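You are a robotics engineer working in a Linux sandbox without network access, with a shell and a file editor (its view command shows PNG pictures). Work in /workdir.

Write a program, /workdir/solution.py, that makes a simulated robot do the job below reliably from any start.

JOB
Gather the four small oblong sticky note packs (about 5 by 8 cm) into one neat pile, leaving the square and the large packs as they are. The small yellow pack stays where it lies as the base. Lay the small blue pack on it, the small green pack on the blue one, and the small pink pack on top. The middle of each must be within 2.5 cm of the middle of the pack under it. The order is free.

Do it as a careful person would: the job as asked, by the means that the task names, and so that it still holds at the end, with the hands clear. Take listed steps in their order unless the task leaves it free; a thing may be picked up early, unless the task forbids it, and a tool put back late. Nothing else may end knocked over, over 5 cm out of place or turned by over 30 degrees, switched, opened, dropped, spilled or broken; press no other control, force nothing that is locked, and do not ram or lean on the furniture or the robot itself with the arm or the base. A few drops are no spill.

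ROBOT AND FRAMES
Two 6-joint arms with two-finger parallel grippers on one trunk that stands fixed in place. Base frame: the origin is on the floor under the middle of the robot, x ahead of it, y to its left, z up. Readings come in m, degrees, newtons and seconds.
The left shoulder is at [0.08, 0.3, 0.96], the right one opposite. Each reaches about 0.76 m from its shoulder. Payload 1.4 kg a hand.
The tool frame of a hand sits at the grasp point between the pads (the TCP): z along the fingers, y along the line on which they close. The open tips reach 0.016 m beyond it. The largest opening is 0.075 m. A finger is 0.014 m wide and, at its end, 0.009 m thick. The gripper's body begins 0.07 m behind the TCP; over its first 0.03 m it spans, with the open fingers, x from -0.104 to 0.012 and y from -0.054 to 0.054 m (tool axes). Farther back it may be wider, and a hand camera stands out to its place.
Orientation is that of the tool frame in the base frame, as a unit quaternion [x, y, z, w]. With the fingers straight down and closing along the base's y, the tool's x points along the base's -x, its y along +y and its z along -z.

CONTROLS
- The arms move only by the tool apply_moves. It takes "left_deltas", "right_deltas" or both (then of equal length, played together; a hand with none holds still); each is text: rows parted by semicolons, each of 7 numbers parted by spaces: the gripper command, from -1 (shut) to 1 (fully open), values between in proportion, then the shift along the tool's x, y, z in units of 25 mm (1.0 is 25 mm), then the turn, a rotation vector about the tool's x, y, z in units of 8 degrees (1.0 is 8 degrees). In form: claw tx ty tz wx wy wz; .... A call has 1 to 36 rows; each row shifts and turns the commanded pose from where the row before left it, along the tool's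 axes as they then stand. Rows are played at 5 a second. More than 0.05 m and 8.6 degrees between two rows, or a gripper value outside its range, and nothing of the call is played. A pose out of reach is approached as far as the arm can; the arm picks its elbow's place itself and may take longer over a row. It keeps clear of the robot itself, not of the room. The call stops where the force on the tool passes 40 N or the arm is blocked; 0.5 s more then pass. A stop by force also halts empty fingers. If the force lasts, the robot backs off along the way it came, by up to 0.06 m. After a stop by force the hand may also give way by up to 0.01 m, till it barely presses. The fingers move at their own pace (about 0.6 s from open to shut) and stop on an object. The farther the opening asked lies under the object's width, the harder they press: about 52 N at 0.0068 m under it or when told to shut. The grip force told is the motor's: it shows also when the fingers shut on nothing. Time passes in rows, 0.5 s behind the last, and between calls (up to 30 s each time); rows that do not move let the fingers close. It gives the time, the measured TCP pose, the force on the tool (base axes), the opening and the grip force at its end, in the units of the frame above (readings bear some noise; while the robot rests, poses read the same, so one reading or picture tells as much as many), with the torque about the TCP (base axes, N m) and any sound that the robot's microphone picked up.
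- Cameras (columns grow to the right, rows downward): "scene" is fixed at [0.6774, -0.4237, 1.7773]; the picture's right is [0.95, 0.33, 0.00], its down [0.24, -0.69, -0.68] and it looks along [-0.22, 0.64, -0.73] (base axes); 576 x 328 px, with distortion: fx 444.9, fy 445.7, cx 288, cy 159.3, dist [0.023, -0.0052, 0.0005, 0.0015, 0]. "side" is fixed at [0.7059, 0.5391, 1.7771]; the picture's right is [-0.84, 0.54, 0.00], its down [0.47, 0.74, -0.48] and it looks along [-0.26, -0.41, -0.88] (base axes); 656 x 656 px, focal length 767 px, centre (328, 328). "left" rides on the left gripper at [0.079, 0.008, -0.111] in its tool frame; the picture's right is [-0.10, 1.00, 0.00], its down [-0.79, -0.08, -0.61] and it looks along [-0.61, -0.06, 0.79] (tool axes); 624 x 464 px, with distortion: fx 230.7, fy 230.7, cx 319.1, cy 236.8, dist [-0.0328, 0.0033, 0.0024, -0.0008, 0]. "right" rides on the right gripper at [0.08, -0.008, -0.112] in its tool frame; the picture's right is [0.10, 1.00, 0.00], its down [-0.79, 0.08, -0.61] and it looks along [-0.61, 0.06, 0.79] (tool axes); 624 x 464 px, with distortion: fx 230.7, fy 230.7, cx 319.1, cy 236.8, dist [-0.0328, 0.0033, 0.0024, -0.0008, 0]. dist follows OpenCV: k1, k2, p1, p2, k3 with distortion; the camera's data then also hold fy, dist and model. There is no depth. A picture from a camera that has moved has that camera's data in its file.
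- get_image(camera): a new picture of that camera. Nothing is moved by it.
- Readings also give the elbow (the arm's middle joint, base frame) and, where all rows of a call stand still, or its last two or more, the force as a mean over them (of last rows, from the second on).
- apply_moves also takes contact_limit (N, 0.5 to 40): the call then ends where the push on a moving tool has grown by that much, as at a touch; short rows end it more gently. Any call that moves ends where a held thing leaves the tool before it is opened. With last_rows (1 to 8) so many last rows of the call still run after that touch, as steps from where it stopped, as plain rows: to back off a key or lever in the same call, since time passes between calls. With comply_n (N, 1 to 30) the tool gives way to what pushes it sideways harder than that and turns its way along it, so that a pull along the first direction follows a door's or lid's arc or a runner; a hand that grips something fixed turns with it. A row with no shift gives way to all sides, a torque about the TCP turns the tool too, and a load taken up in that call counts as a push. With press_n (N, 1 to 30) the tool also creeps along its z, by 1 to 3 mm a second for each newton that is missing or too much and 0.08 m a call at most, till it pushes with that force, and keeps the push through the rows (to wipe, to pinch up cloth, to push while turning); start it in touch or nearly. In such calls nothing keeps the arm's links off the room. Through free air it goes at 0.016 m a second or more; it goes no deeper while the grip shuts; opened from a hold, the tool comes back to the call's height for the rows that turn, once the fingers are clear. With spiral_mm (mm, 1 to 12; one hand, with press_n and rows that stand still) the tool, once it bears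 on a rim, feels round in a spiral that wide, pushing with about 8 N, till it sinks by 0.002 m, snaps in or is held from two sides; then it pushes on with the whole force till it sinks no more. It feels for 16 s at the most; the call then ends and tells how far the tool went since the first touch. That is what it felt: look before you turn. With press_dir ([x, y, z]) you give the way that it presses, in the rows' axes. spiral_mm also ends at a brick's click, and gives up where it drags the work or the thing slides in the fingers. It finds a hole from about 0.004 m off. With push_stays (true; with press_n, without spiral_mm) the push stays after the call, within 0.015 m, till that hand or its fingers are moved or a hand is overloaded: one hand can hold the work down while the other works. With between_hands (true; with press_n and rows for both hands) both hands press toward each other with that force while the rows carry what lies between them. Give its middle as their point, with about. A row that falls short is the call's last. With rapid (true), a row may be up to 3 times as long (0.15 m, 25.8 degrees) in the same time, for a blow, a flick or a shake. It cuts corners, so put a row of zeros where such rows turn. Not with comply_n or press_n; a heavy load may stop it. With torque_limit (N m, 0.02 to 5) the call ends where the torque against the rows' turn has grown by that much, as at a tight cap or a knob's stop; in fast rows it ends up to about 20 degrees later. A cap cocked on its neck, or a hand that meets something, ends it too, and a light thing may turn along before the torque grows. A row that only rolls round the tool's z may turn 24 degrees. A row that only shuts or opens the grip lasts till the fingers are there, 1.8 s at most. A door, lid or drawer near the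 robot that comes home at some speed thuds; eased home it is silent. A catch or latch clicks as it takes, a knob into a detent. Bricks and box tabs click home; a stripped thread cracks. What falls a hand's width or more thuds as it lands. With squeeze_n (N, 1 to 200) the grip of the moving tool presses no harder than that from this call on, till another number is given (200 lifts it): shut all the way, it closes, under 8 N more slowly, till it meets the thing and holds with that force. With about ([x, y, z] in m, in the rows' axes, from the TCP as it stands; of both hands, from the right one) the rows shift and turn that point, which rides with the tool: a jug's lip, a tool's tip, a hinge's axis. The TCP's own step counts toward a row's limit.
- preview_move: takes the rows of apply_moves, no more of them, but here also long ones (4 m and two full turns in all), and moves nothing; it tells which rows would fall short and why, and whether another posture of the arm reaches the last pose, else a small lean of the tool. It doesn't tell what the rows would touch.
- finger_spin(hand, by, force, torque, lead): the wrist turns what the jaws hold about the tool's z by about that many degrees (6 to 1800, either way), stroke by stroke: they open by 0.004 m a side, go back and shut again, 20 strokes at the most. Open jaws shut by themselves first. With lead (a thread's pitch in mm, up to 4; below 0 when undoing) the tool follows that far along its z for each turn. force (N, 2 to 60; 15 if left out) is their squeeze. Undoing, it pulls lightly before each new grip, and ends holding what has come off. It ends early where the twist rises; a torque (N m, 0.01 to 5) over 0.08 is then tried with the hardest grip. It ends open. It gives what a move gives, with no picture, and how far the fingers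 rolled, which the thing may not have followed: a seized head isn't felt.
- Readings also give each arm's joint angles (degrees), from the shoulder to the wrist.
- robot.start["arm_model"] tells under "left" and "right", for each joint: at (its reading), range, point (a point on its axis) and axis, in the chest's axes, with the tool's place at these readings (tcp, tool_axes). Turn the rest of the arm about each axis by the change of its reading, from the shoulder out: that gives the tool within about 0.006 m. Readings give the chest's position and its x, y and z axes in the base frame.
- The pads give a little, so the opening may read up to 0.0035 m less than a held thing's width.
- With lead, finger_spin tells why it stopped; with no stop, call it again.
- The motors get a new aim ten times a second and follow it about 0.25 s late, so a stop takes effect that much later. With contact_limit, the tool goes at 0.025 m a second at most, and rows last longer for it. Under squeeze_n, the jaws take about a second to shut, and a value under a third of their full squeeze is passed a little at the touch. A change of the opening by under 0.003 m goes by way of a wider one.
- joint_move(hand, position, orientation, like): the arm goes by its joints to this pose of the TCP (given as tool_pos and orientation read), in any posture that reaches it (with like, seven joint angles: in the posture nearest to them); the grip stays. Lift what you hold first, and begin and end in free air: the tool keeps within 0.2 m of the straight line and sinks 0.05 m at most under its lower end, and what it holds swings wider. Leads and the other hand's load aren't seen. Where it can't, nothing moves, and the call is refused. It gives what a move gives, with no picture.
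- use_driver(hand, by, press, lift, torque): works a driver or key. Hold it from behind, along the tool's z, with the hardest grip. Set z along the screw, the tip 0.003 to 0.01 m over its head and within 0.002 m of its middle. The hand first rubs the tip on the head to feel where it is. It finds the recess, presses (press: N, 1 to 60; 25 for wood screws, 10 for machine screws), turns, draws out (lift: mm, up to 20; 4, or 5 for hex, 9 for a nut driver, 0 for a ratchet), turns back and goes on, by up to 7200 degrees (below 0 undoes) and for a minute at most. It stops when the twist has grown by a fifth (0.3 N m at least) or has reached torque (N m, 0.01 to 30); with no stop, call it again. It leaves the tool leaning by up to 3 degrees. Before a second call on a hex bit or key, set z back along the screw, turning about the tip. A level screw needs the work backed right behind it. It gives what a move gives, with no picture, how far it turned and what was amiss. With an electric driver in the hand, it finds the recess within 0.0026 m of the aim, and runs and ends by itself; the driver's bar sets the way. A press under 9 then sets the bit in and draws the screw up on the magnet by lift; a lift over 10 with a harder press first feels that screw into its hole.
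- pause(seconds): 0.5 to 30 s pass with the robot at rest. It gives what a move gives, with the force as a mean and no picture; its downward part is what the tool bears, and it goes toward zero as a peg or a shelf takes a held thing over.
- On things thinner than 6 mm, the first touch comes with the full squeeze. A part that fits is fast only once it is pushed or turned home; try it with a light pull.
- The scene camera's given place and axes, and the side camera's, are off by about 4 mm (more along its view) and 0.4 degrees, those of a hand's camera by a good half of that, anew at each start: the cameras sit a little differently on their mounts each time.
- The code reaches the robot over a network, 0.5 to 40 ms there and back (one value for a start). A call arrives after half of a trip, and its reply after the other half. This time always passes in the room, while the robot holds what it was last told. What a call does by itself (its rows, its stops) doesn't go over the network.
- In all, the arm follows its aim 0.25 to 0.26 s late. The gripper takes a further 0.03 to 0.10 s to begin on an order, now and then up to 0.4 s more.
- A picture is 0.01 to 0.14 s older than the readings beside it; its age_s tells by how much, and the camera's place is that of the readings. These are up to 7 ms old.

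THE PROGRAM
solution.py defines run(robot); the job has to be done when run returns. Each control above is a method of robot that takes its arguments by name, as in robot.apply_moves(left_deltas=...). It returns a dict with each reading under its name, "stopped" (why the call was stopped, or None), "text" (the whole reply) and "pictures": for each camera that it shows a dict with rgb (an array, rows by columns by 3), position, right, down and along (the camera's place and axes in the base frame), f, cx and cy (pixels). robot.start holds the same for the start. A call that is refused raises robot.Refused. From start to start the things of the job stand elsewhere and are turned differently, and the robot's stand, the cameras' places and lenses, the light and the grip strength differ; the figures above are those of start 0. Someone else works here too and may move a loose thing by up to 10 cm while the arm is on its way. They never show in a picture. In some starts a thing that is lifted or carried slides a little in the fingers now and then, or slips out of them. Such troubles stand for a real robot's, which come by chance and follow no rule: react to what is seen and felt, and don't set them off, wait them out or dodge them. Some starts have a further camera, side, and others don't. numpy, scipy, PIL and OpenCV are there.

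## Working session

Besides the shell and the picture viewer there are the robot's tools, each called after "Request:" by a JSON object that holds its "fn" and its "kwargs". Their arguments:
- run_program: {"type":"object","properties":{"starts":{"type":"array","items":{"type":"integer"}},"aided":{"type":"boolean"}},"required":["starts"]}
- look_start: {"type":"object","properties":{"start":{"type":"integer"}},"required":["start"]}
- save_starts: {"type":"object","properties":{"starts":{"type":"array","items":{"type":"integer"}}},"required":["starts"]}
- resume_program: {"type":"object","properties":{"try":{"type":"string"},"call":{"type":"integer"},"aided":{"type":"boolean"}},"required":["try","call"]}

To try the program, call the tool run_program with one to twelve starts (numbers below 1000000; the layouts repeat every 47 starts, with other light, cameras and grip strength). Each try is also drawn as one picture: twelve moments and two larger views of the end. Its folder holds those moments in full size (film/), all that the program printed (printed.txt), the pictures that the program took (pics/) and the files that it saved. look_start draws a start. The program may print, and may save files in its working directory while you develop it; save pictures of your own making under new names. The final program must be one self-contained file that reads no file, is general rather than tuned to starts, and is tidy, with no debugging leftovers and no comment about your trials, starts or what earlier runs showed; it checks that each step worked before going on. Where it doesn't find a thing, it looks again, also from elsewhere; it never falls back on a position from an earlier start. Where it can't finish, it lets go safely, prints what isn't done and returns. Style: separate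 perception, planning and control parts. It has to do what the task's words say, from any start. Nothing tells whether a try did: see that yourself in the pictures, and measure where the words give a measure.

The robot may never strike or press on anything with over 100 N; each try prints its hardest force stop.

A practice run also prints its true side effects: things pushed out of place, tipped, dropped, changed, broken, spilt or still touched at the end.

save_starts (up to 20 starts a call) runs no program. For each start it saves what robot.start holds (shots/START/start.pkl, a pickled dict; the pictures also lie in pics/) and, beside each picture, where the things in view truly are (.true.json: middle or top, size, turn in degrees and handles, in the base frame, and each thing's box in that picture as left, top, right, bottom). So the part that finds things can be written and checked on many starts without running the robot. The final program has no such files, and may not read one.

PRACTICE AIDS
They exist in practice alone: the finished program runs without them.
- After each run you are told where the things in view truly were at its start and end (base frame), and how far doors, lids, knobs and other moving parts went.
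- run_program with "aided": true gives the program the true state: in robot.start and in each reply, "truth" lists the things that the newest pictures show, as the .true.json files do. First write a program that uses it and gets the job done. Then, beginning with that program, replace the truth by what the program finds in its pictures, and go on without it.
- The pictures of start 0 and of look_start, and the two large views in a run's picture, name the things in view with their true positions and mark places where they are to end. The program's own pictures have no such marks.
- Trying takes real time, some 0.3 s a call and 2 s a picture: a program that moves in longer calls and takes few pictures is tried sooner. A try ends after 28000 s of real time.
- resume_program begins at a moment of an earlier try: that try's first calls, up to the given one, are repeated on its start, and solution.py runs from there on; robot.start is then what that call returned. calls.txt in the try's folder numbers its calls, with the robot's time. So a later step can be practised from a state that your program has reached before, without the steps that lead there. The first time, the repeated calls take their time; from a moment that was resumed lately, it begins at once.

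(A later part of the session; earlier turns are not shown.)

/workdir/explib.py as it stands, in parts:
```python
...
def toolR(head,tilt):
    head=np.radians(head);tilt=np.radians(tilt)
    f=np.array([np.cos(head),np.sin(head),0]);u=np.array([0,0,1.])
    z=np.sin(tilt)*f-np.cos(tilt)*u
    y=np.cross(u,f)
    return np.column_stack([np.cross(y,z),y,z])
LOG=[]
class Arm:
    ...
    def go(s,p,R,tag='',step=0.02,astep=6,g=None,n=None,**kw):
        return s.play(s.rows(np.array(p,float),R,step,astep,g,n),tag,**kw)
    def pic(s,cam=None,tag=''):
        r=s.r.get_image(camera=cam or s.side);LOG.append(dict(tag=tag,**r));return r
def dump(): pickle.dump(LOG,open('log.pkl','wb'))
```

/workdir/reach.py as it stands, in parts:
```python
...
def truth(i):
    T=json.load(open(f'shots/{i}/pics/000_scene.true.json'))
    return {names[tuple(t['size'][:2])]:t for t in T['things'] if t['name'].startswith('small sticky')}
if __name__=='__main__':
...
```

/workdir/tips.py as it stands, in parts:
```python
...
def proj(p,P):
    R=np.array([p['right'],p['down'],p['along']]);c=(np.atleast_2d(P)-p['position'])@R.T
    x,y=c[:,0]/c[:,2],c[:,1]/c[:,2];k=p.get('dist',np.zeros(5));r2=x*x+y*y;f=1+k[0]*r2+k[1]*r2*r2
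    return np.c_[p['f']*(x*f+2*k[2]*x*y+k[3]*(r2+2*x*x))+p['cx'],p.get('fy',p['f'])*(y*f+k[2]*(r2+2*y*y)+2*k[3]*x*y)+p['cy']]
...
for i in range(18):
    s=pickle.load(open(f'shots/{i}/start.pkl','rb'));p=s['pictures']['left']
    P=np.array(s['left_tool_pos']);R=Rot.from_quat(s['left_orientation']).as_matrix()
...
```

View /workdir/m.png

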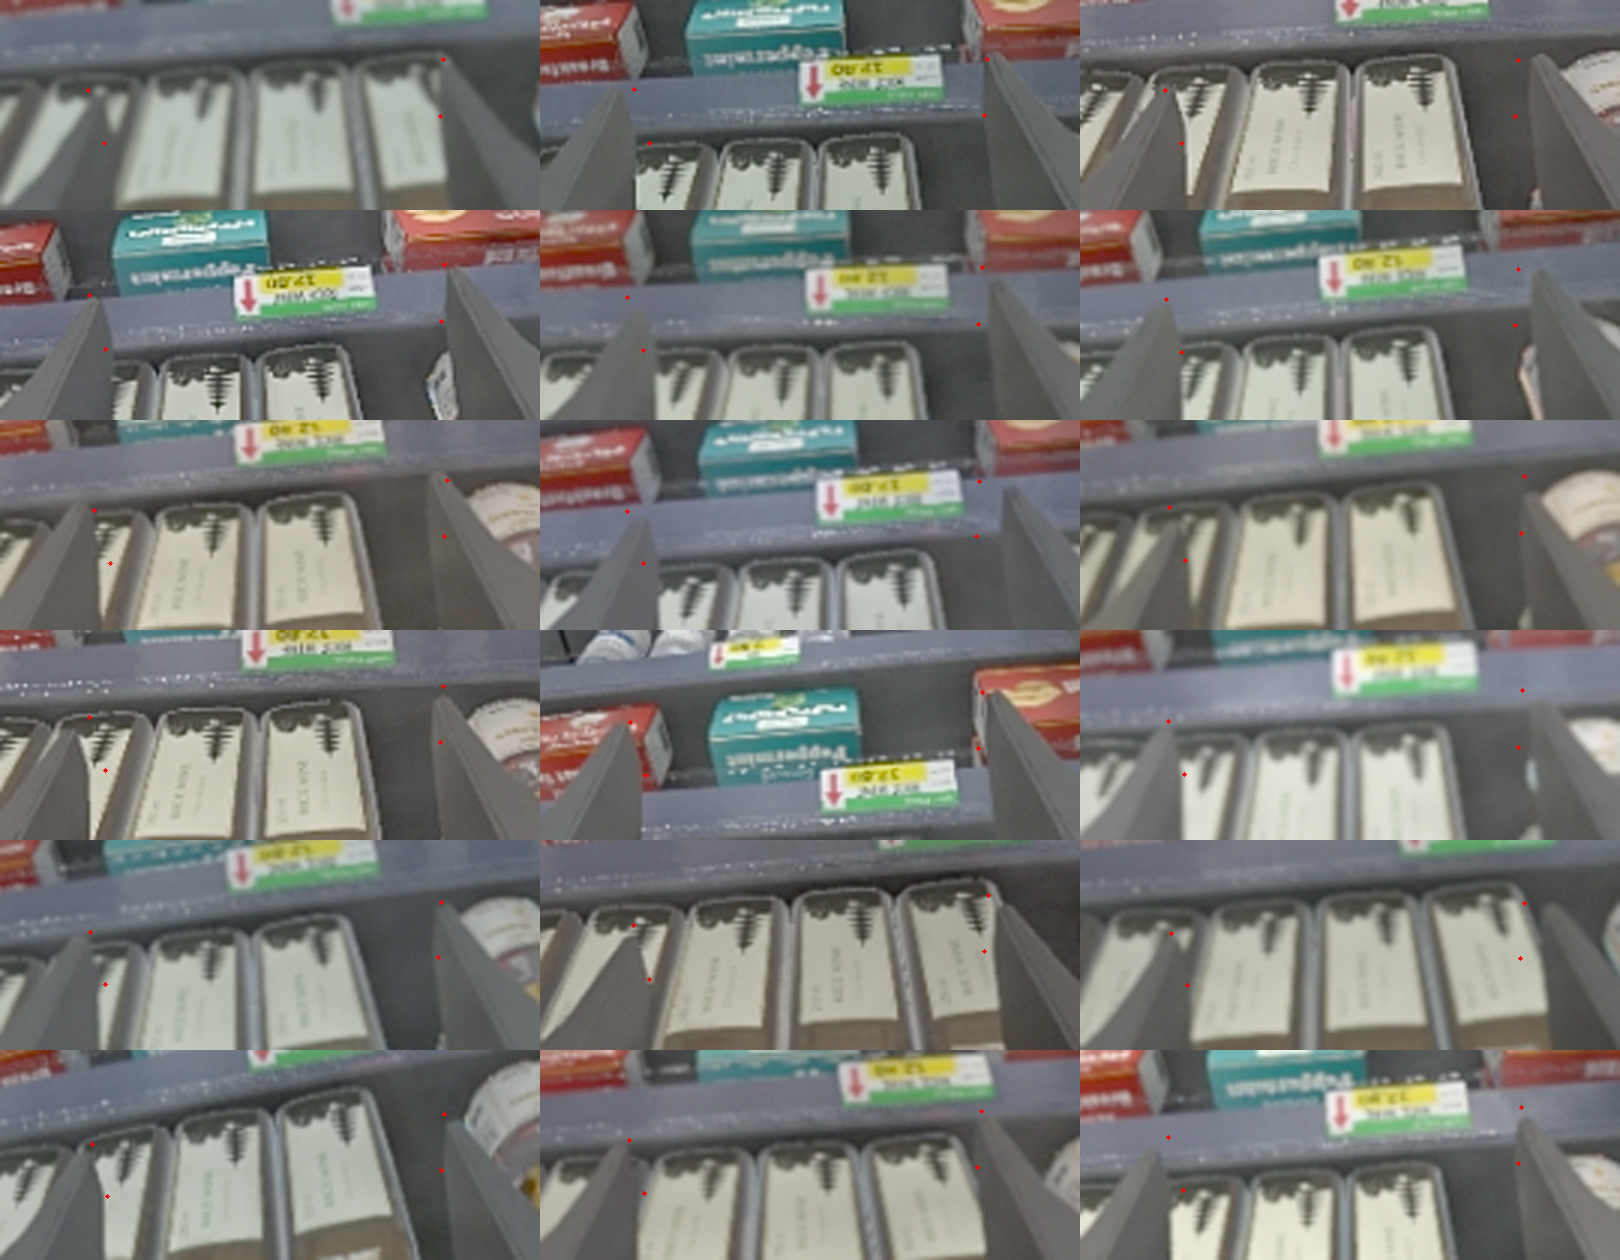

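```bash
mkdir -p /workdir/src; cd /workdir; cat > src/a_head.py <<'E'
import copy

import cv2
import numpy as np
from scipy.spatial.transform import Rotation

BASE = "yellow"
LAYERS = ("blue", "green", "pink")           # from the bottom up
COLOURS = (BASE,) + LAYERS
PAPER = np.array([0.076, 0.051, 0.009])      # the coloured block of a small pack
THICK = 0.010                                # a pack with its wrapping
UP = np.array([0.0, 0.0, 1.0])


def rotation(vector):
    return Rotation.from_rotvec(vector).as_matrix()


def turn_between(first, second):
    """Rotation vector, in the base frame, that takes axes `first` to `second`."""
    return Rotation.from_matrix(second @ first.T).as_rotvec()


def direction(angle):
    return np.array([np.cos(angle), np.sin(angle), 0.0])


def fold(angle):
    """An angle between two undirected lines, within a quarter turn of zero."""
    return (angle + np.pi / 2) % np.pi - np.pi / 2

E
cat > src/b_vision.py <<'E'

# ---------------------------------------------------------------------------
# Perception: pictures, box models and their fit
# ---------------------------------------------------------------------------

HUES = {"pink": (-35, 22), "yellow": (36, 68), "green": (72, 150), "blue": (172, 216)}
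CORNERS = np.array([[x, y, z] for x in (-.5, .5) for y in (-.5, .5) for z in (0., 1.)])


class Box:
    """A pack: the middle of its underside, its axes and its size."""

    def __init__(self, colour, foot, axes, size):
        self.colour = colour
        self.foot = np.array(foot, float)
        self.axes = np.array(axes, float)
        self.size = np.array(size, float)

    @property
    def yaw(self):
        return np.arctan2(self.axes[1, 0], self.axes[0, 0])

    @property
    def lean(self):
        return np.arccos(min(1.0, abs(self.axes[2, 2])))

    @property
    def top(self):
        return self.points(CORNERS)[:, 2].max()

    def points(self, unit):
        return self.foot + (unit * self.size) @ self.axes.T

    def gap_to(self, points):
        """Level distance of points from the box's outline (negative inside)."""
        local = (np.asarray(points)[..., :2] - self.foot[:2]) @ rotation(UP * self.yaw)[:2, :2]
        over = np.abs(local) - self.size[:2] / 2
        return np.linalg.norm(np.maximum(over, 0), axis=-1) + np.minimum(over.max(-1), 0)

    def entry(self, origin, rays, grow=0.0):
        """Share of each ray's length at which it enters the box (inf for a miss)."""
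        start = (origin - self.foot) @ self.axes - UP * self.size[2] / 2
        slope = rays @ self.axes
        slope = np.where(np.abs(slope) < 1e-9, 1e-9, slope)
        half = self.size / 2 + grow
        one, two = (-half - start) / slope, (half - start) / slope
        near, far = np.minimum(one, two).max(1), np.maximum(one, two).min(1)
        return np.where((near < far) & (near > 0), near, np.inf)


class View:
    """A picture with its camera, and how strongly each pixel shows each pack colour."""

    def __init__(self, picture):
        self.place = np.array(picture["position"], float)
        self.axes = Rotation.from_matrix(np.column_stack(
            [picture["right"], picture["down"], picture["along"]])).as_matrix()
        self.focal = np.array([picture["f"], picture.get("fy", picture["f"])])
        self.centre = np.array([picture["cx"], picture["cy"]]) - 0.5
        self.dist = np.array(picture.get("dist", np.zeros(5)), float)
        self.rgb = self._balanced(np.asarray(picture["rgb"]))
        self.free = np.ones(self.rgb.shape[:2], np.uint8)   # 0 where the hand is in the way
        self.tint, self.strength = self._tints(self.rgb)

    @staticmethod
    def _balanced(rgb):
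        image = rgb.astype(np.float32) / 255
        pixels = image[::3, ::3].reshape(-1, 3)
        high = pixels.max(1)
        grey = pixels[(high > 0.12) & (high < 0.95) & (pixels.min(1) > 0.65 * high)]
        if len(grey) > 100:
            image /= np.median(grey / grey.mean(1, keepdims=True), axis=0)
        return image

    @staticmethod
    def _tints(image):
        """Per colour: a measure that ignores shade (for edges) and one that does not."""
        hue, saturation, value = cv2.split(cv2.cvtColor(
            cv2.GaussianBlur(image, (0, 0), 0.6), cv2.COLOR_RGB2HSV))
        tint, strength = {}, {}
        for colour, (low, high) in HUES.items():
            off = np.abs((hue - (low + high) / 2 + 180) % 360 - 180)
            window = np.clip(((high - low) / 2 - off) / 8 + 0.5, 0, 1)
            strength[colour] = saturation * value * window * (1.5 if colour == "green" else 1)
            tint[colour] = strength[colour] / (value + 0.4)
        return tint, strength

    def project(self, points):
        return self.pixels((points - self.place) @ self.axes)

    def pixels(self, local):
        flat = np.clip(local[..., :2] / np.maximum(local[..., 2:], 1e-4), -2.5, 2.5)
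        x, y = flat[..., 0], flat[..., 1]
        k1, k2, p1, p2, k3 = self.dist
        r2 = x * x + y * y
        gain = 1 + r2 * (k1 + r2 * (k2 + r2 * k3))
        bent = np.stack([x * gain + 2 * p1 * x * y + p2 * (r2 + 2 * x * x),
                         y * gain + 2 * p2 * x * y + p1 * (r2 + 2 * y * y)], -1)
        return bent * self.focal + self.centre

    def on_plane(self, pixels, height):
        """Where the pixels' rays meet a level plane (nan where they don't)."""
        flat = cv2.undistortPoints(((pixels - self.centre) / self.focal).reshape(-1, 1, 2),
                                   np.eye(3), self.dist).reshape(-1, 2)
        rays = np.column_stack([flat, np.ones(len(flat))]) @ self.axes.T
        drop = np.where(rays[:, 2] < -0.05, rays[:, 2], np.nan)
        return self.place + rays * ((height - self.place[2]) / drop)[:, None]

    def shows(self, pixels):
        return sample(self.free, pixels, cv2.INTER_NEAREST) > 0


def sample(image, pixels, mode=cv2.INTER_LINEAR):
    """The image's values at pixel positions, zero outside it."""
    flat = pixels.reshape(-1, 2).astype(np.float32)
    padded = np.concatenate([flat, np.zeros((256 - len(flat) % 256, 2), np.float32)])
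    values = cv2.remap(image, padded.reshape(-1, 256, 2), None, mode).ravel()
    return values[:len(flat)].reshape(pixels.shape[:-1])


class Outline:
    """Points along a box's silhouette in a view, and the colour edges found near them."""

    def __init__(self, view, box, others, reach):
        self.view, self.box = view, box
        self.unit, self.normal = self._silhouette()
        self.length = len(self.unit)
        points = box.points(self.unit)
        pixels = view.project(points)
        seen = view.shows(pixels + 3 * self.normal) & view.shows(pixels - 3 * self.normal)
        rays = points - view.place
        for other in others:
            if other is not box and np.linalg.norm(other.foot - box.foot) < 0.25:
                entry = other.entry(view.place, rays, 0.001)
                seen &= entry > 0.995 if other.colour != box.colour else np.isinf(entry)
        self.unit, self.normal, pixels = self.unit[seen], self.normal[seen], pixels[seen]
        self.visible = len(self.unit)
        offset, found = self._edges(pixels, reach)
        self.unit, self.normal = self.unit[found], self.normal[found]
        self.edge = pixels[found] + offset[found, None] * self.normal

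    def _silhouette(self):
        corners = self.box.points(CORNERS)
        units, normals = [np.zeros((0, 3))], [np.zeros((0, 2))]
        if ((corners - self.view.place) @ self.view.axes[:, 2]).min() > 0.01:
            local = (corners - self.view.place) @ self.view.axes
            hull = cv2.convexHull((local[:, :2] / local[:, 2:] * 100).astype(np.float32),
                                  returnPoints=False).ravel()
            pixels = self.view.pixels(local)
            for a, b in zip(hull, np.roll(hull, -1)):
                length = np.linalg.norm(pixels[b] - pixels[a])
                count = int(np.clip((length - 2) / 3, 0, 14))
                if count:
                    share = (np.arange(count) + 1.0) / (count + 1)
                    along = (pixels[b] - pixels[a]) / length
                    units.append(CORNERS[a] + share[:, None] * (CORNERS[b] - CORNERS[a]))
                    normals.append(np.tile([along[1], -along[0]], (count, 1)))
        return np.concatenate(units), np.concatenate(normals)

    def _edges(self, pixels, reach):
        """The clearest fall of the box's colour along each outward normal."""
        steps = np.arange(-reach - 2, reach + 2.1, 0.5)
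        profile = sample(self.view.tint[self.box.colour],
                         pixels[:, None] + steps[:, None] * self.normal[:, None])
        inside = (profile[:, :-6] + profile[:, 1:-5] + profile[:, 2:-4]) / 3
        outside = (profile[:, 4:-2] + profile[:, 5:-1] + profile[:, 6:]) / 3
        fall, steps = inside - outside, steps[3:-3]
        peak = (fall[:, 1:-1] >= fall[:, :-2]) & (fall[:, 1:-1] > fall[:, 2:])
        merit = peak * fall[:, 1:-1] * (1 - 0.5 * np.abs(steps[1:-1]) / reach)
        best, rows = merit.argmax(1) + 1, np.arange(len(pixels))
        before, at, after = (fall[rows, best + shift] for shift in (-1, 0, 1))
        offset = steps[best] + 0.25 * (after - before) / np.maximum(2 * at - before - after, 1e-6)
        found = (merit.max(1) > 0) & (at > 0.035) & (at > 0.25 * inside[rows, best])
        return offset - EDGE_BIAS, found

    def misfit(self):
        return ((self.view.project(self.box.points(self.unit)) - self.edge) * self.normal).sum(1)

    def support(self):
        """How many silhouette points lie on an edge."""
        return int((np.abs(self.misfit()) < 1.5).sum())


EDGE_BIAS = 0.3     # pixels by which a bright pack spreads over a dark ground


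def freedom(shift=0.0, rise=0.0, lean=0.0, yaw=0.0, size=0.0, thickness=0.0):
    """How far a box is expected to be off, in the order of its nine unknowns."""
    return np.array([shift, shift, rise, lean, lean, yaw, size, size, thickness])


def fit(views, boxes, loose_views=(), loose_boxes=(), reaches=(6, 4, 3, 2), others=(),
        rise=0.0):
    """Move cameras and boxes until the silhouettes lie on the colour edges.

    loose_views and loose_boxes pair those that may move with their expected errors;
    with `rise`, all boxes may also go up or down together. Returns that common rise.
    """
    slot, spreads = {}, [np.array([rise])]
    for thing, spread in list(loose_views) + list(loose_boxes):
        slot[id(thing)] = sum(len(s) for s in spreads)
        spreads.append(np.asarray(spread, float))
    spread = np.concatenate(spreads)
    total = np.zeros(len(spread))
    for reach in reaches:
        outlines = [Outline(view, box, list(boxes) + list(others), reach)
                    for view in views for box in boxes]
        outlines = [outline for outline in outlines if len(outline.unit)]
        for _ in range(3 if outlines else 0):
            matrix, vector = np.eye(len(spread)), -total
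            for outline in outlines:
                index, slopes = _slopes(outline, slot)
                slopes = slopes * spread[index]
                misfit = outline.misfit()
                weight = 1 / (1 + (misfit / (0.3 * reach + 0.2)) ** 2) ** 2
                matrix[np.ix_(index, index)] += slopes.T @ (slopes * weight[:, None])
                vector[index] -= slopes.T @ (misfit * weight)
            step = np.linalg.solve(matrix, vector)
            total += step
            step *= spread
            for view, _ in loose_views:
                part = step[slot[id(view)]:]
                view.place = view.place + part[:3]
                view.axes = rotation(part[3:6]) @ view.axes
            for box, _ in loose_boxes:
                part = step[slot[id(box)]:]
                box.foot = box.foot + part[:3]
                box.axes = rotation(part[3:6]) @ box.axes
                box.size = np.maximum(box.size + part[6:9], 0.004)
            for box in boxes:
                box.foot = box.foot + UP * step[0]
    return total[0] * rise


def _slopes(outline, slot):
    """Which unknowns an outline's misfits depend on, and how."""
    view, box = outline.view, outline.box
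    points = box.points(outline.unit)
    moved = view.project(points[:, None] + 1e-5 * np.eye(3)) - view.project(points)[:, None]
    pull = (moved * outline.normal[:, None]).sum(2) / 1e-5
    index, columns = [0], [pull[:, 2:]]
    if id(view) in slot:
        index += range(slot[id(view)], slot[id(view)] + 6)
        columns += [-pull, -np.cross(points - view.place, pull)]
    if id(box) in slot:
        index += range(slot[id(box)], slot[id(box)] + 9)
        columns += [pull, np.cross(points - box.foot, pull), pull @ box.axes * outline.unit]
    return index, np.hstack(columns)


def patches(view, colour, height):
    """Boxes standing at `height`, as first guesses for the patches of one colour."""
    strength = view.strength[colour] * view.free
    guesses = []
    for level in (0.07, 0.11, 0.16, 0.22, 0.29, 0.37):
        mask = cv2.morphologyEx((strength > level).astype(np.uint8), cv2.MORPH_OPEN,
                                np.ones((3, 3), np.uint8))
        for contour in cv2.findContours(mask, cv2.RETR_EXTERNAL, cv2.CHAIN_APPROX_NONE)[0]:
            area = cv2.contourArea(contour)
            if area < 40:
                continue
            points = view.on_plane(contour[:, 0].astype(float), height + PAPER[2] * 0.6)
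            if not np.isfinite(points).all():
                continue
            flat = (points[:, :2] * 1000).astype(np.float32)
            middle, sides, angle = cv2.minAreaRect(flat)
            if (min(sides) < 28 or max(sides) > 165 or np.hypot(*middle) > 1100
                    or cv2.contourArea(flat) < 0.6 * sides[0] * sides[1]):
                continue
            yaw = np.radians(angle + (90 if sides[1] > sides[0] else 0))
            box = Box(colour, [middle[0] / 1000, middle[1] / 1000, height], rotation(UP * yaw),
                      [max(sides) / 1000, min(sides) / 1000, PAPER[2]])
            if not any(alike(box, guess, 0.007) for guess in guesses):
                guesses.append(box)
    return guesses


def alike(first, second, tolerance):
    """Whether two boxes have much the same outline."""
    corners = first.points(CORNERS)[:, None, :2] - second.points(CORNERS)[:, :2]
    return np.linalg.norm(corners, axis=2).min(1).max() < tolerance


def clearness(view, box):
    """Share of a box's whole silhouette on which its colour ends at no other pack's."""
    outline = Outline(view, box, (), 2)
    if outline.length < 12:
        return 0.0
    beyond = outline.edge + 3 * outline.normal
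    bare = np.max([sample(tint, beyond) for tint in view.tint.values()], axis=0) < 0.1
    return ((np.abs(outline.misfit()) < 1.5) * (0.4 + 0.6 * bare)).sum() / outline.length


def filled(view, box):
    """Share of the visible top of a box that has its colour."""
    grid = np.linspace(-0.35, 0.35, 5)
    pixels = view.project(box.points(np.array([[x, y, 1.0] for x in grid for y in grid])))
    seen = view.shows(pixels)
    return (sample(view.tint[box.colour], pixels[seen]) > 0.05).mean() if seen.any() else 0.0

E
cat > dev.py <<'E'
import glob,pickle,json,sys,time
sys.path.insert(0,'/workdir')
exec(''.join(open(f).read() for f in sorted(glob.glob('/workdir/src/*.py'))))
NAMES={(0.079,0.054):'blue',(0.079,0.061):'yellow',(0.084,0.054):'green',(0.079,0.059):'pink'}
def smalls(things): return {NAMES[tuple(t['size'][:2])]:t for t in things if t['name'].startswith('small sticky') and tuple(t['size'][:2]) in NAMES}
def truth(i): return smalls(json.load(open(f'/workdir/shots/{i}/pics/000_scene.true.json'))['things'])
def start(i): return pickle.load(open(f'/workdir/shots/{i}/start.pkl','rb'))
def draw(view,boxes,s=2,labels=None,gamma=0.8):
    im=cv2.resize((np.clip(view.rgb,0,1)**gamma*255).astype(np.uint8)[...,::-1],None,fx=s,fy=s,interpolation=cv2.INTER_CUBIC).copy()
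    fr=cv2.resize(view.free,None,fx=s,fy=s,interpolation=cv2.INTER_NEAREST)
    cv2.drawContours(im,cv2.findContours(fr,cv2.RETR_LIST,cv2.CHAIN_APPROX_NONE)[0],-1,(255,128,0),1)
    for k,b in enumerate(boxes):
        if ((b.points(CORNERS)-view.place)@view.axes[:,2]).min()<0.01: continue
        px=(view.project(b.points(CORNERS))+0.5)*s-0.5
        cv2.polylines(im,[np.int32(cv2.convexHull(px.astype(np.float32))*8)],True,(0,0,255),1,cv2.LINE_AA,3)
        if labels: cv2.putText(im,labels[k],tuple(int(v) for v in px.mean(0)-[20,0]),0,0.4,(255,0,255),1)
    return im
E
cat > t1.py <<'E'
from dev import *
res={}
for i in range(50):
    s=start(i);T=truth(i)
    for cam in('scene','side'):
        v=View(s['pictures'][cam]);t0=time.time();line=''
        for c in COLOURS:
            G=patches(v,c,0.9205)
            for g in G: fit([v],[g],(),[(g,freedom(.01,0,0,.3,.01))],(4,3,2))
            near=[g for g in G if np.linalg.norm(g.foot[:2]-T[c]['centre'][:2])<0.025]
            if not near: line+=' %s MISSING'%c;continue
            g=max(near,key=lambda g:clearness(v,g));q=clearness(v,g)
            if q>0.8: res.setdefault((cam,c),[]).append([*g.size[:2]*1000,*(g.foot[:2]-T[c]['centre'][:2])*1000,np.degrees(fold(g.yaw-np.radians(T[c]['yaw'])))])
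            else: line+=' %s q%.2f %s'%(c,q,(g.size[:2]*1000).round())
        if line: print(i,cam,line,'%.1fs'%(time.time()-t0))
for k,v in res.items(): print(k,len(v),np.mean(v,0).round(1),np.std(v,0).round(1))
E
python t1.py
```

```text
0 side  blue q0.79 [76. 51.] 0.6s
3 scene  blue q0.78 [78. 54.] 0.8s
14 side  green MISSING 0.8s
16 scene  yellow q0.80 [55. 52.] 0.6s
29 side  blue q0.73 [77. 41.] 0.6s
36 scene  yellow q0.00 [80. 53.] 1.1s
38 side  pink q0.76 [60. 51.] 0.6s
42 scene  blue q0.73 [77. 54.] 0.5s
43 scene  yellow MISSING blue MISSING green MISSING pink MISSING 0.9s
43 side  pink q0.79 [79. 52.] 0.9s
44 side  blue q0.80 [75. 52.] 0.7s
47 scene  blue q0.76 [80. 52.] 0.8s
('scene', 'yellow') 47 [77.8 52.7  2.   3.4  0.2] [2.8 1.1 6.7 8.3 0.5]
('scene', 'blue') 46 [78.3 53.9 -0.5  2.2  0.1] [3.2 3.  5.3 8.1 0.8]
('scene', 'green') 49 [77.  52.3 -0.1  1.2  0.1] [1.6 2.1 5.1 8.  0.6]
('scene', 'pink') 49 [78.9 53.7  0.7  2.8  0.5] [2.5 1.5 6.  8.5 0.7]
('side', 'yellow') 50 [75.5 51.4  2.8  1.3  0.2] [2.  0.5 4.3 5.2 0.3]
('side', 'green') 49 [75.5 50.9  0.9 -0.9  0. ] [1.4 1.7 3.3 4.9 0.4]
('side', 'pink') 48 [76.1 51.2  1.7  1.   0.2] [2.3 1.6 3.5 4.8 0.5]
('side', 'blue') 47 [76.  50.8  0.3 -0.1 -0. ] [1.5 2.  2.9 5.3 0.3]
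```

```bash
cd /workdir; cat > t2.py <<'E'
from dev import *
ims=[]
for i in (43,36,10,16):
    s=start(i);T=truth(i)
    v=View(s['pictures']['scene']);B=[]
    for c in COLOURS:
        G=patches(v,c,0.9205)
        for g in G: fit([v],[g],(),[(g,freedom(.01,0,0,.3,.01))],(4,3,2))
        B+=G
        print(i,c,T[c]['centre'],[(g.foot[:2].round(3).tolist(),(g.size[:2]*1000).round().tolist(),round(clearness(v,g),2)) for g in G if np.linalg.norm(g.foot[:2]-T[c]['centre'][:2])<0.05])
    ims.append(draw(v,B,4)[200:900,850:1650])
cv2.imwrite('m.png',np.vstack([np.hstack(ims[:2]),np.hstack(ims[2:])]))
E
python t2.py | sed 's/np.float64//g'
```

```text
43 yellow [0.627, 0.324, 0.925] []
43 blue [0.552, 0.179, 0.925] [([0.556, 0.219], [83.0, 52.0], (1.0)), ([0.556, 0.219], [81.0, 51.0], (1.0)), ([0.556, 0.219], [79.0, 50.0], (1.0))]
43 green [0.603, 0.077, 0.925] [([0.611, 0.113], [82.0, 55.0], (1.0)), ([0.611, 0.113], [80.0, 55.0], (1.0)), ([0.61, 0.112], [74.0, 53.0], (1.0))]
43 pink [0.524, 0.322, 0.925] [([0.534, 0.371], [91.0, 59.0], (1.0)), ([0.534, 0.371], [85.0, 57.0], (1.0)), ([0.534, 0.371], [82.0, 57.0], (1.0)), ([0.536, 0.362], [64.0, 55.0], (0.79))]
36 yellow [0.69, 0.32, 0.925] [([0.691, 0.331], [80.0, 53.0], 0.0), ([0.691, 0.331], [77.0, 53.0], 0.0), ([0.691, 0.331], [73.0, 52.0], 0.0), ([0.692, 0.331], [71.0, 51.0], 0.0)]
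36 blue [0.614, 0.204, 0.925] [([0.612, 0.219], [80.0, 56.0], (1.0)), ([0.612, 0.219], [77.0, 55.0], (1.0))]
36 green [0.649, 0.084, 0.925] [([0.644, 0.093], [77.0, 52.0], (1.0)), ([0.644, 0.093], [75.0, 52.0], (1.0)), ([0.644, 0.093], [73.0, 51.0], (1.0))]
36 pink [0.586, 0.341, 0.925] [([0.585, 0.356], [79.0, 56.0], (1.0)), ([0.585, 0.357], [78.0, 54.0], (1.0)), ([0.585, 0.357], [78.0, 51.0], (1.0)), ([0.585, 0.357], [75.0, 50.0], (1.0)), ([0.582, 0.358], [61.0, 43.0], 0.0)]
10 yellow [0.642, 0.332, 0.925] [([0.642, 0.342], [83.0, 54.0], (0.87)), ([0.642, 0.341], [77.0, 52.0], (0.9)), ([0.642, 0.341], [76.0, 50.0], (0.9)), ([0.642, 0.341], [73.0, 49.0], 0.0), ([0.642, 0.338], [61.0, 47.0], 0.0)]
10 blue [0.569, 0.199, 0.925] [([0.566, 0.207], [81.0, 57.0], (1.0)), ([0.566, 0.207], [77.0, 55.0], (1.0))]
10 green [0.614, 0.068, 0.925] [([0.608, 0.074], [80.0, 50.0], (1.0)), ([0.608, 0.074], [80.0, 49.0], (1.0))]
10 pink [0.531, 0.334, 0.925] [([0.529, 0.345], [81.0, 54.0], (1.0)), ([0.529, 0.345], [79.0, 53.0], (1.0)), ([0.529, 0.345], [78.0, 51.0], (1.0)), ([0.525, 0.346], [71.0, 48.0], (0.92))]
16 yellow [0.64, 0.394, 0.925] [([0.626, 0.392], [79.0, 52.0], (0.79)), ([0.627, 0.392], [78.0, 52.0], (0.78)), ([0.63, 0.381], [55.0, 52.0], (0.8)), ([0.642, 0.375], [37.0, 32.0], (0.5))]
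16 blue [0.562, 0.25, 0.925] [([0.553, 0.247], [78.0, 55.0], (1.0)), ([0.553, 0.247], [78.0, 55.0], (1.0))]
16 green [0.587, 0.141, 0.925] [([0.581, 0.139], [77.0, 53.0], (1.0)), ([0.581, 0.139], [77.0, 53.0], (1.0))]
16 pink [0.527, 0.407, 0.925] [([0.517, 0.402], [79.0, 53.0], (1.0)), ([0.517, 0.402], [79.0, 53.0], (1.0))]
```

View /workdir/m.png

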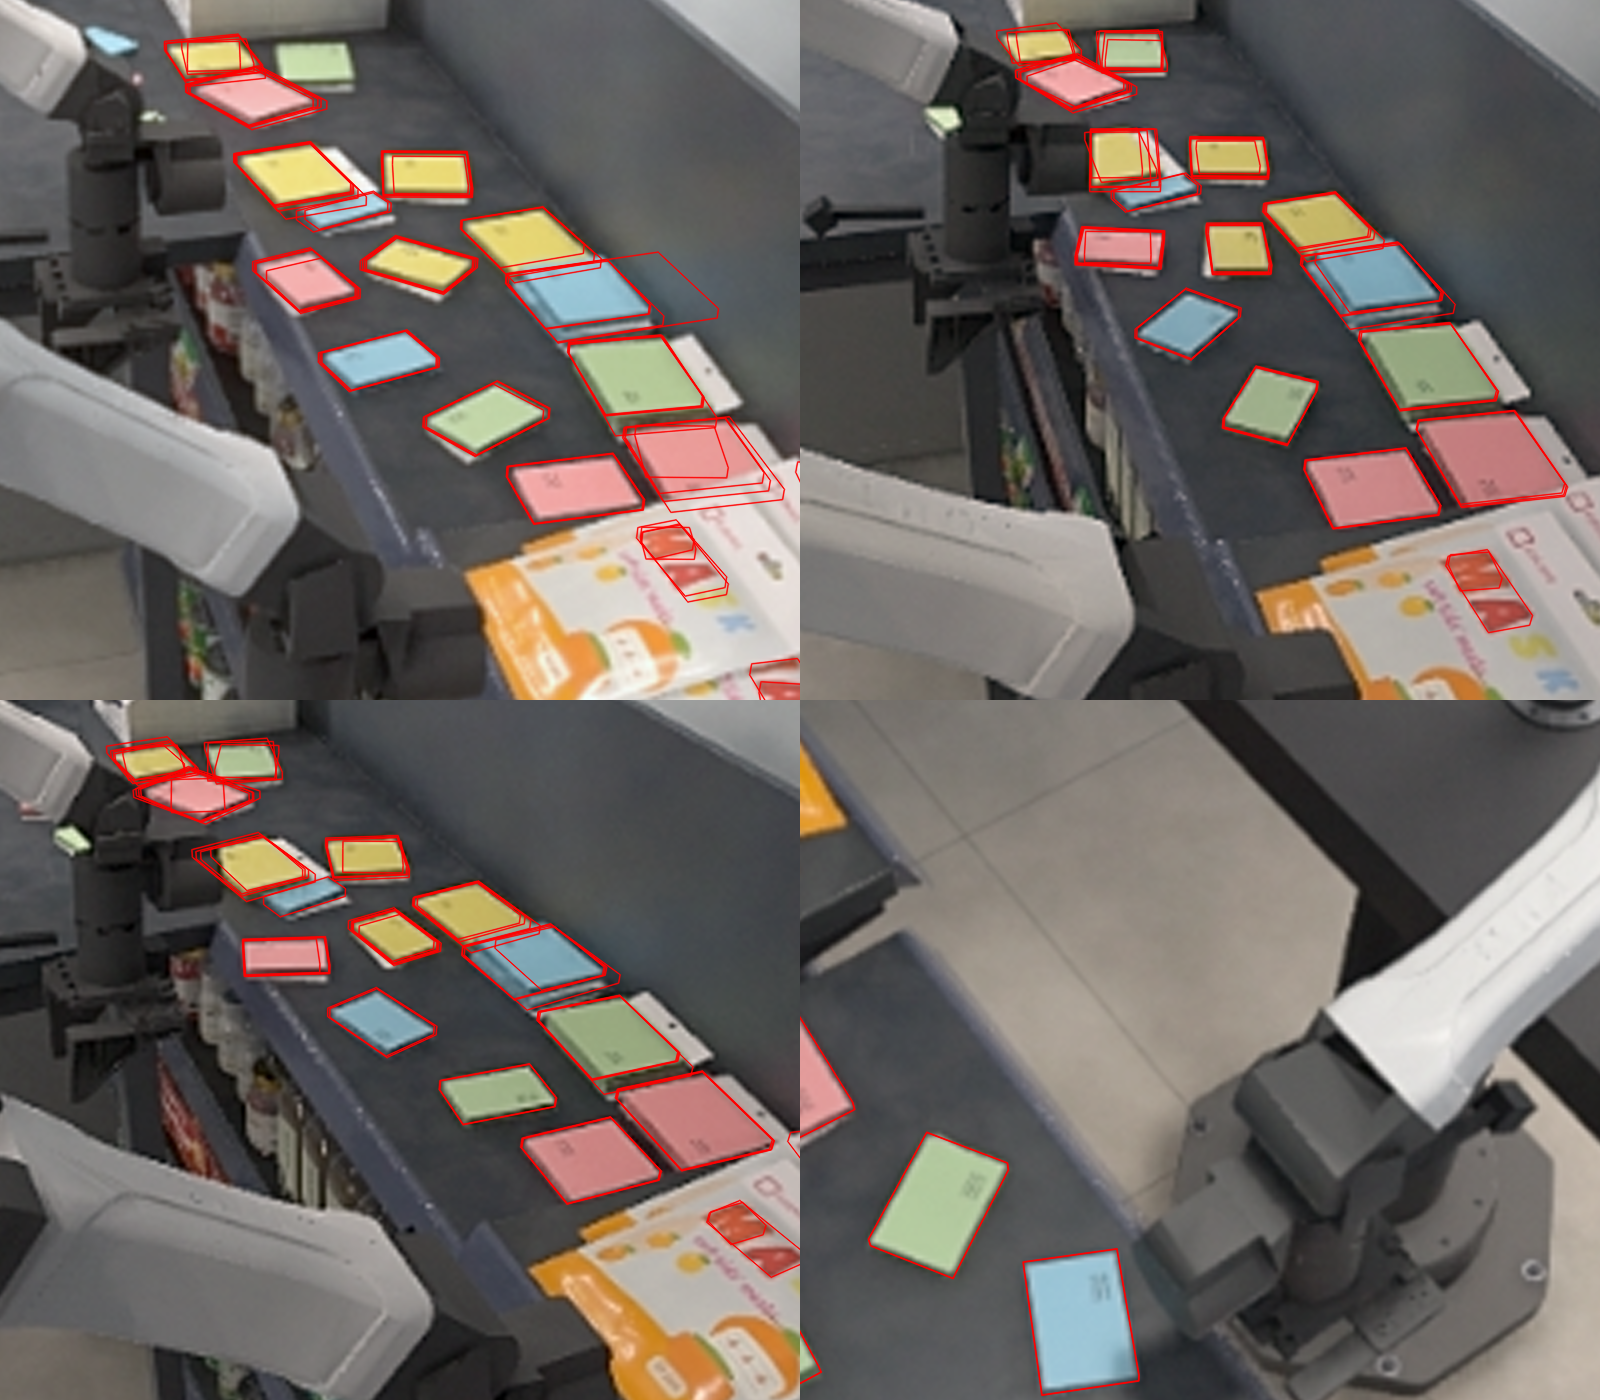

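```bash
cd /workdir; cat > exp.py <<'E'
def run(robot):
    T=[t for t in robot.start['truth'] if t['name'].startswith('small sticky')]
    c=np.mean([t['centre'] for t in T],0)
    side='left' if c[1]>0 else 'right'; sy=0.3 if c[1]>0 else -0.3
    LOG.append(dict(tag='start',side=side,**robot.start))
    a=Arm(robot,side)
    a.go(a.p+[0,0,0.09],toolR(0,0),'up')
    az=np.degrees(np.arctan2(c[1]-sy,c[0]-0.06))
    def pol(r,d,z): return (0.08+r*np.cos(np.radians(az+d)),sy+r*np.sin(np.radians(az+d)),z)
    a.go(pol(0.40,0,1.05),toolR(az,22),'go')
    for r,d,z,h,t in [(0.48,0,1.08,0,36),(0.50,12,1.04,-25,36),(0.50,-12,1.04,25,36),(0.50,0,0.985,0,30),(0.50,0,0.985,45,38),(0.50,0,0.985,-45,38),(0.50,0,0.995,0,46),(0.58,10,0.995,0,46),(0.44,0,0.985,0,15)]:
        a.go(pol(r,d,z),toolR(az+d+h,t),'go')
        a.pic(tag='pic')
    dump()
E
cat explib.py exp.py > solution.py
```

```text
(no output)
```

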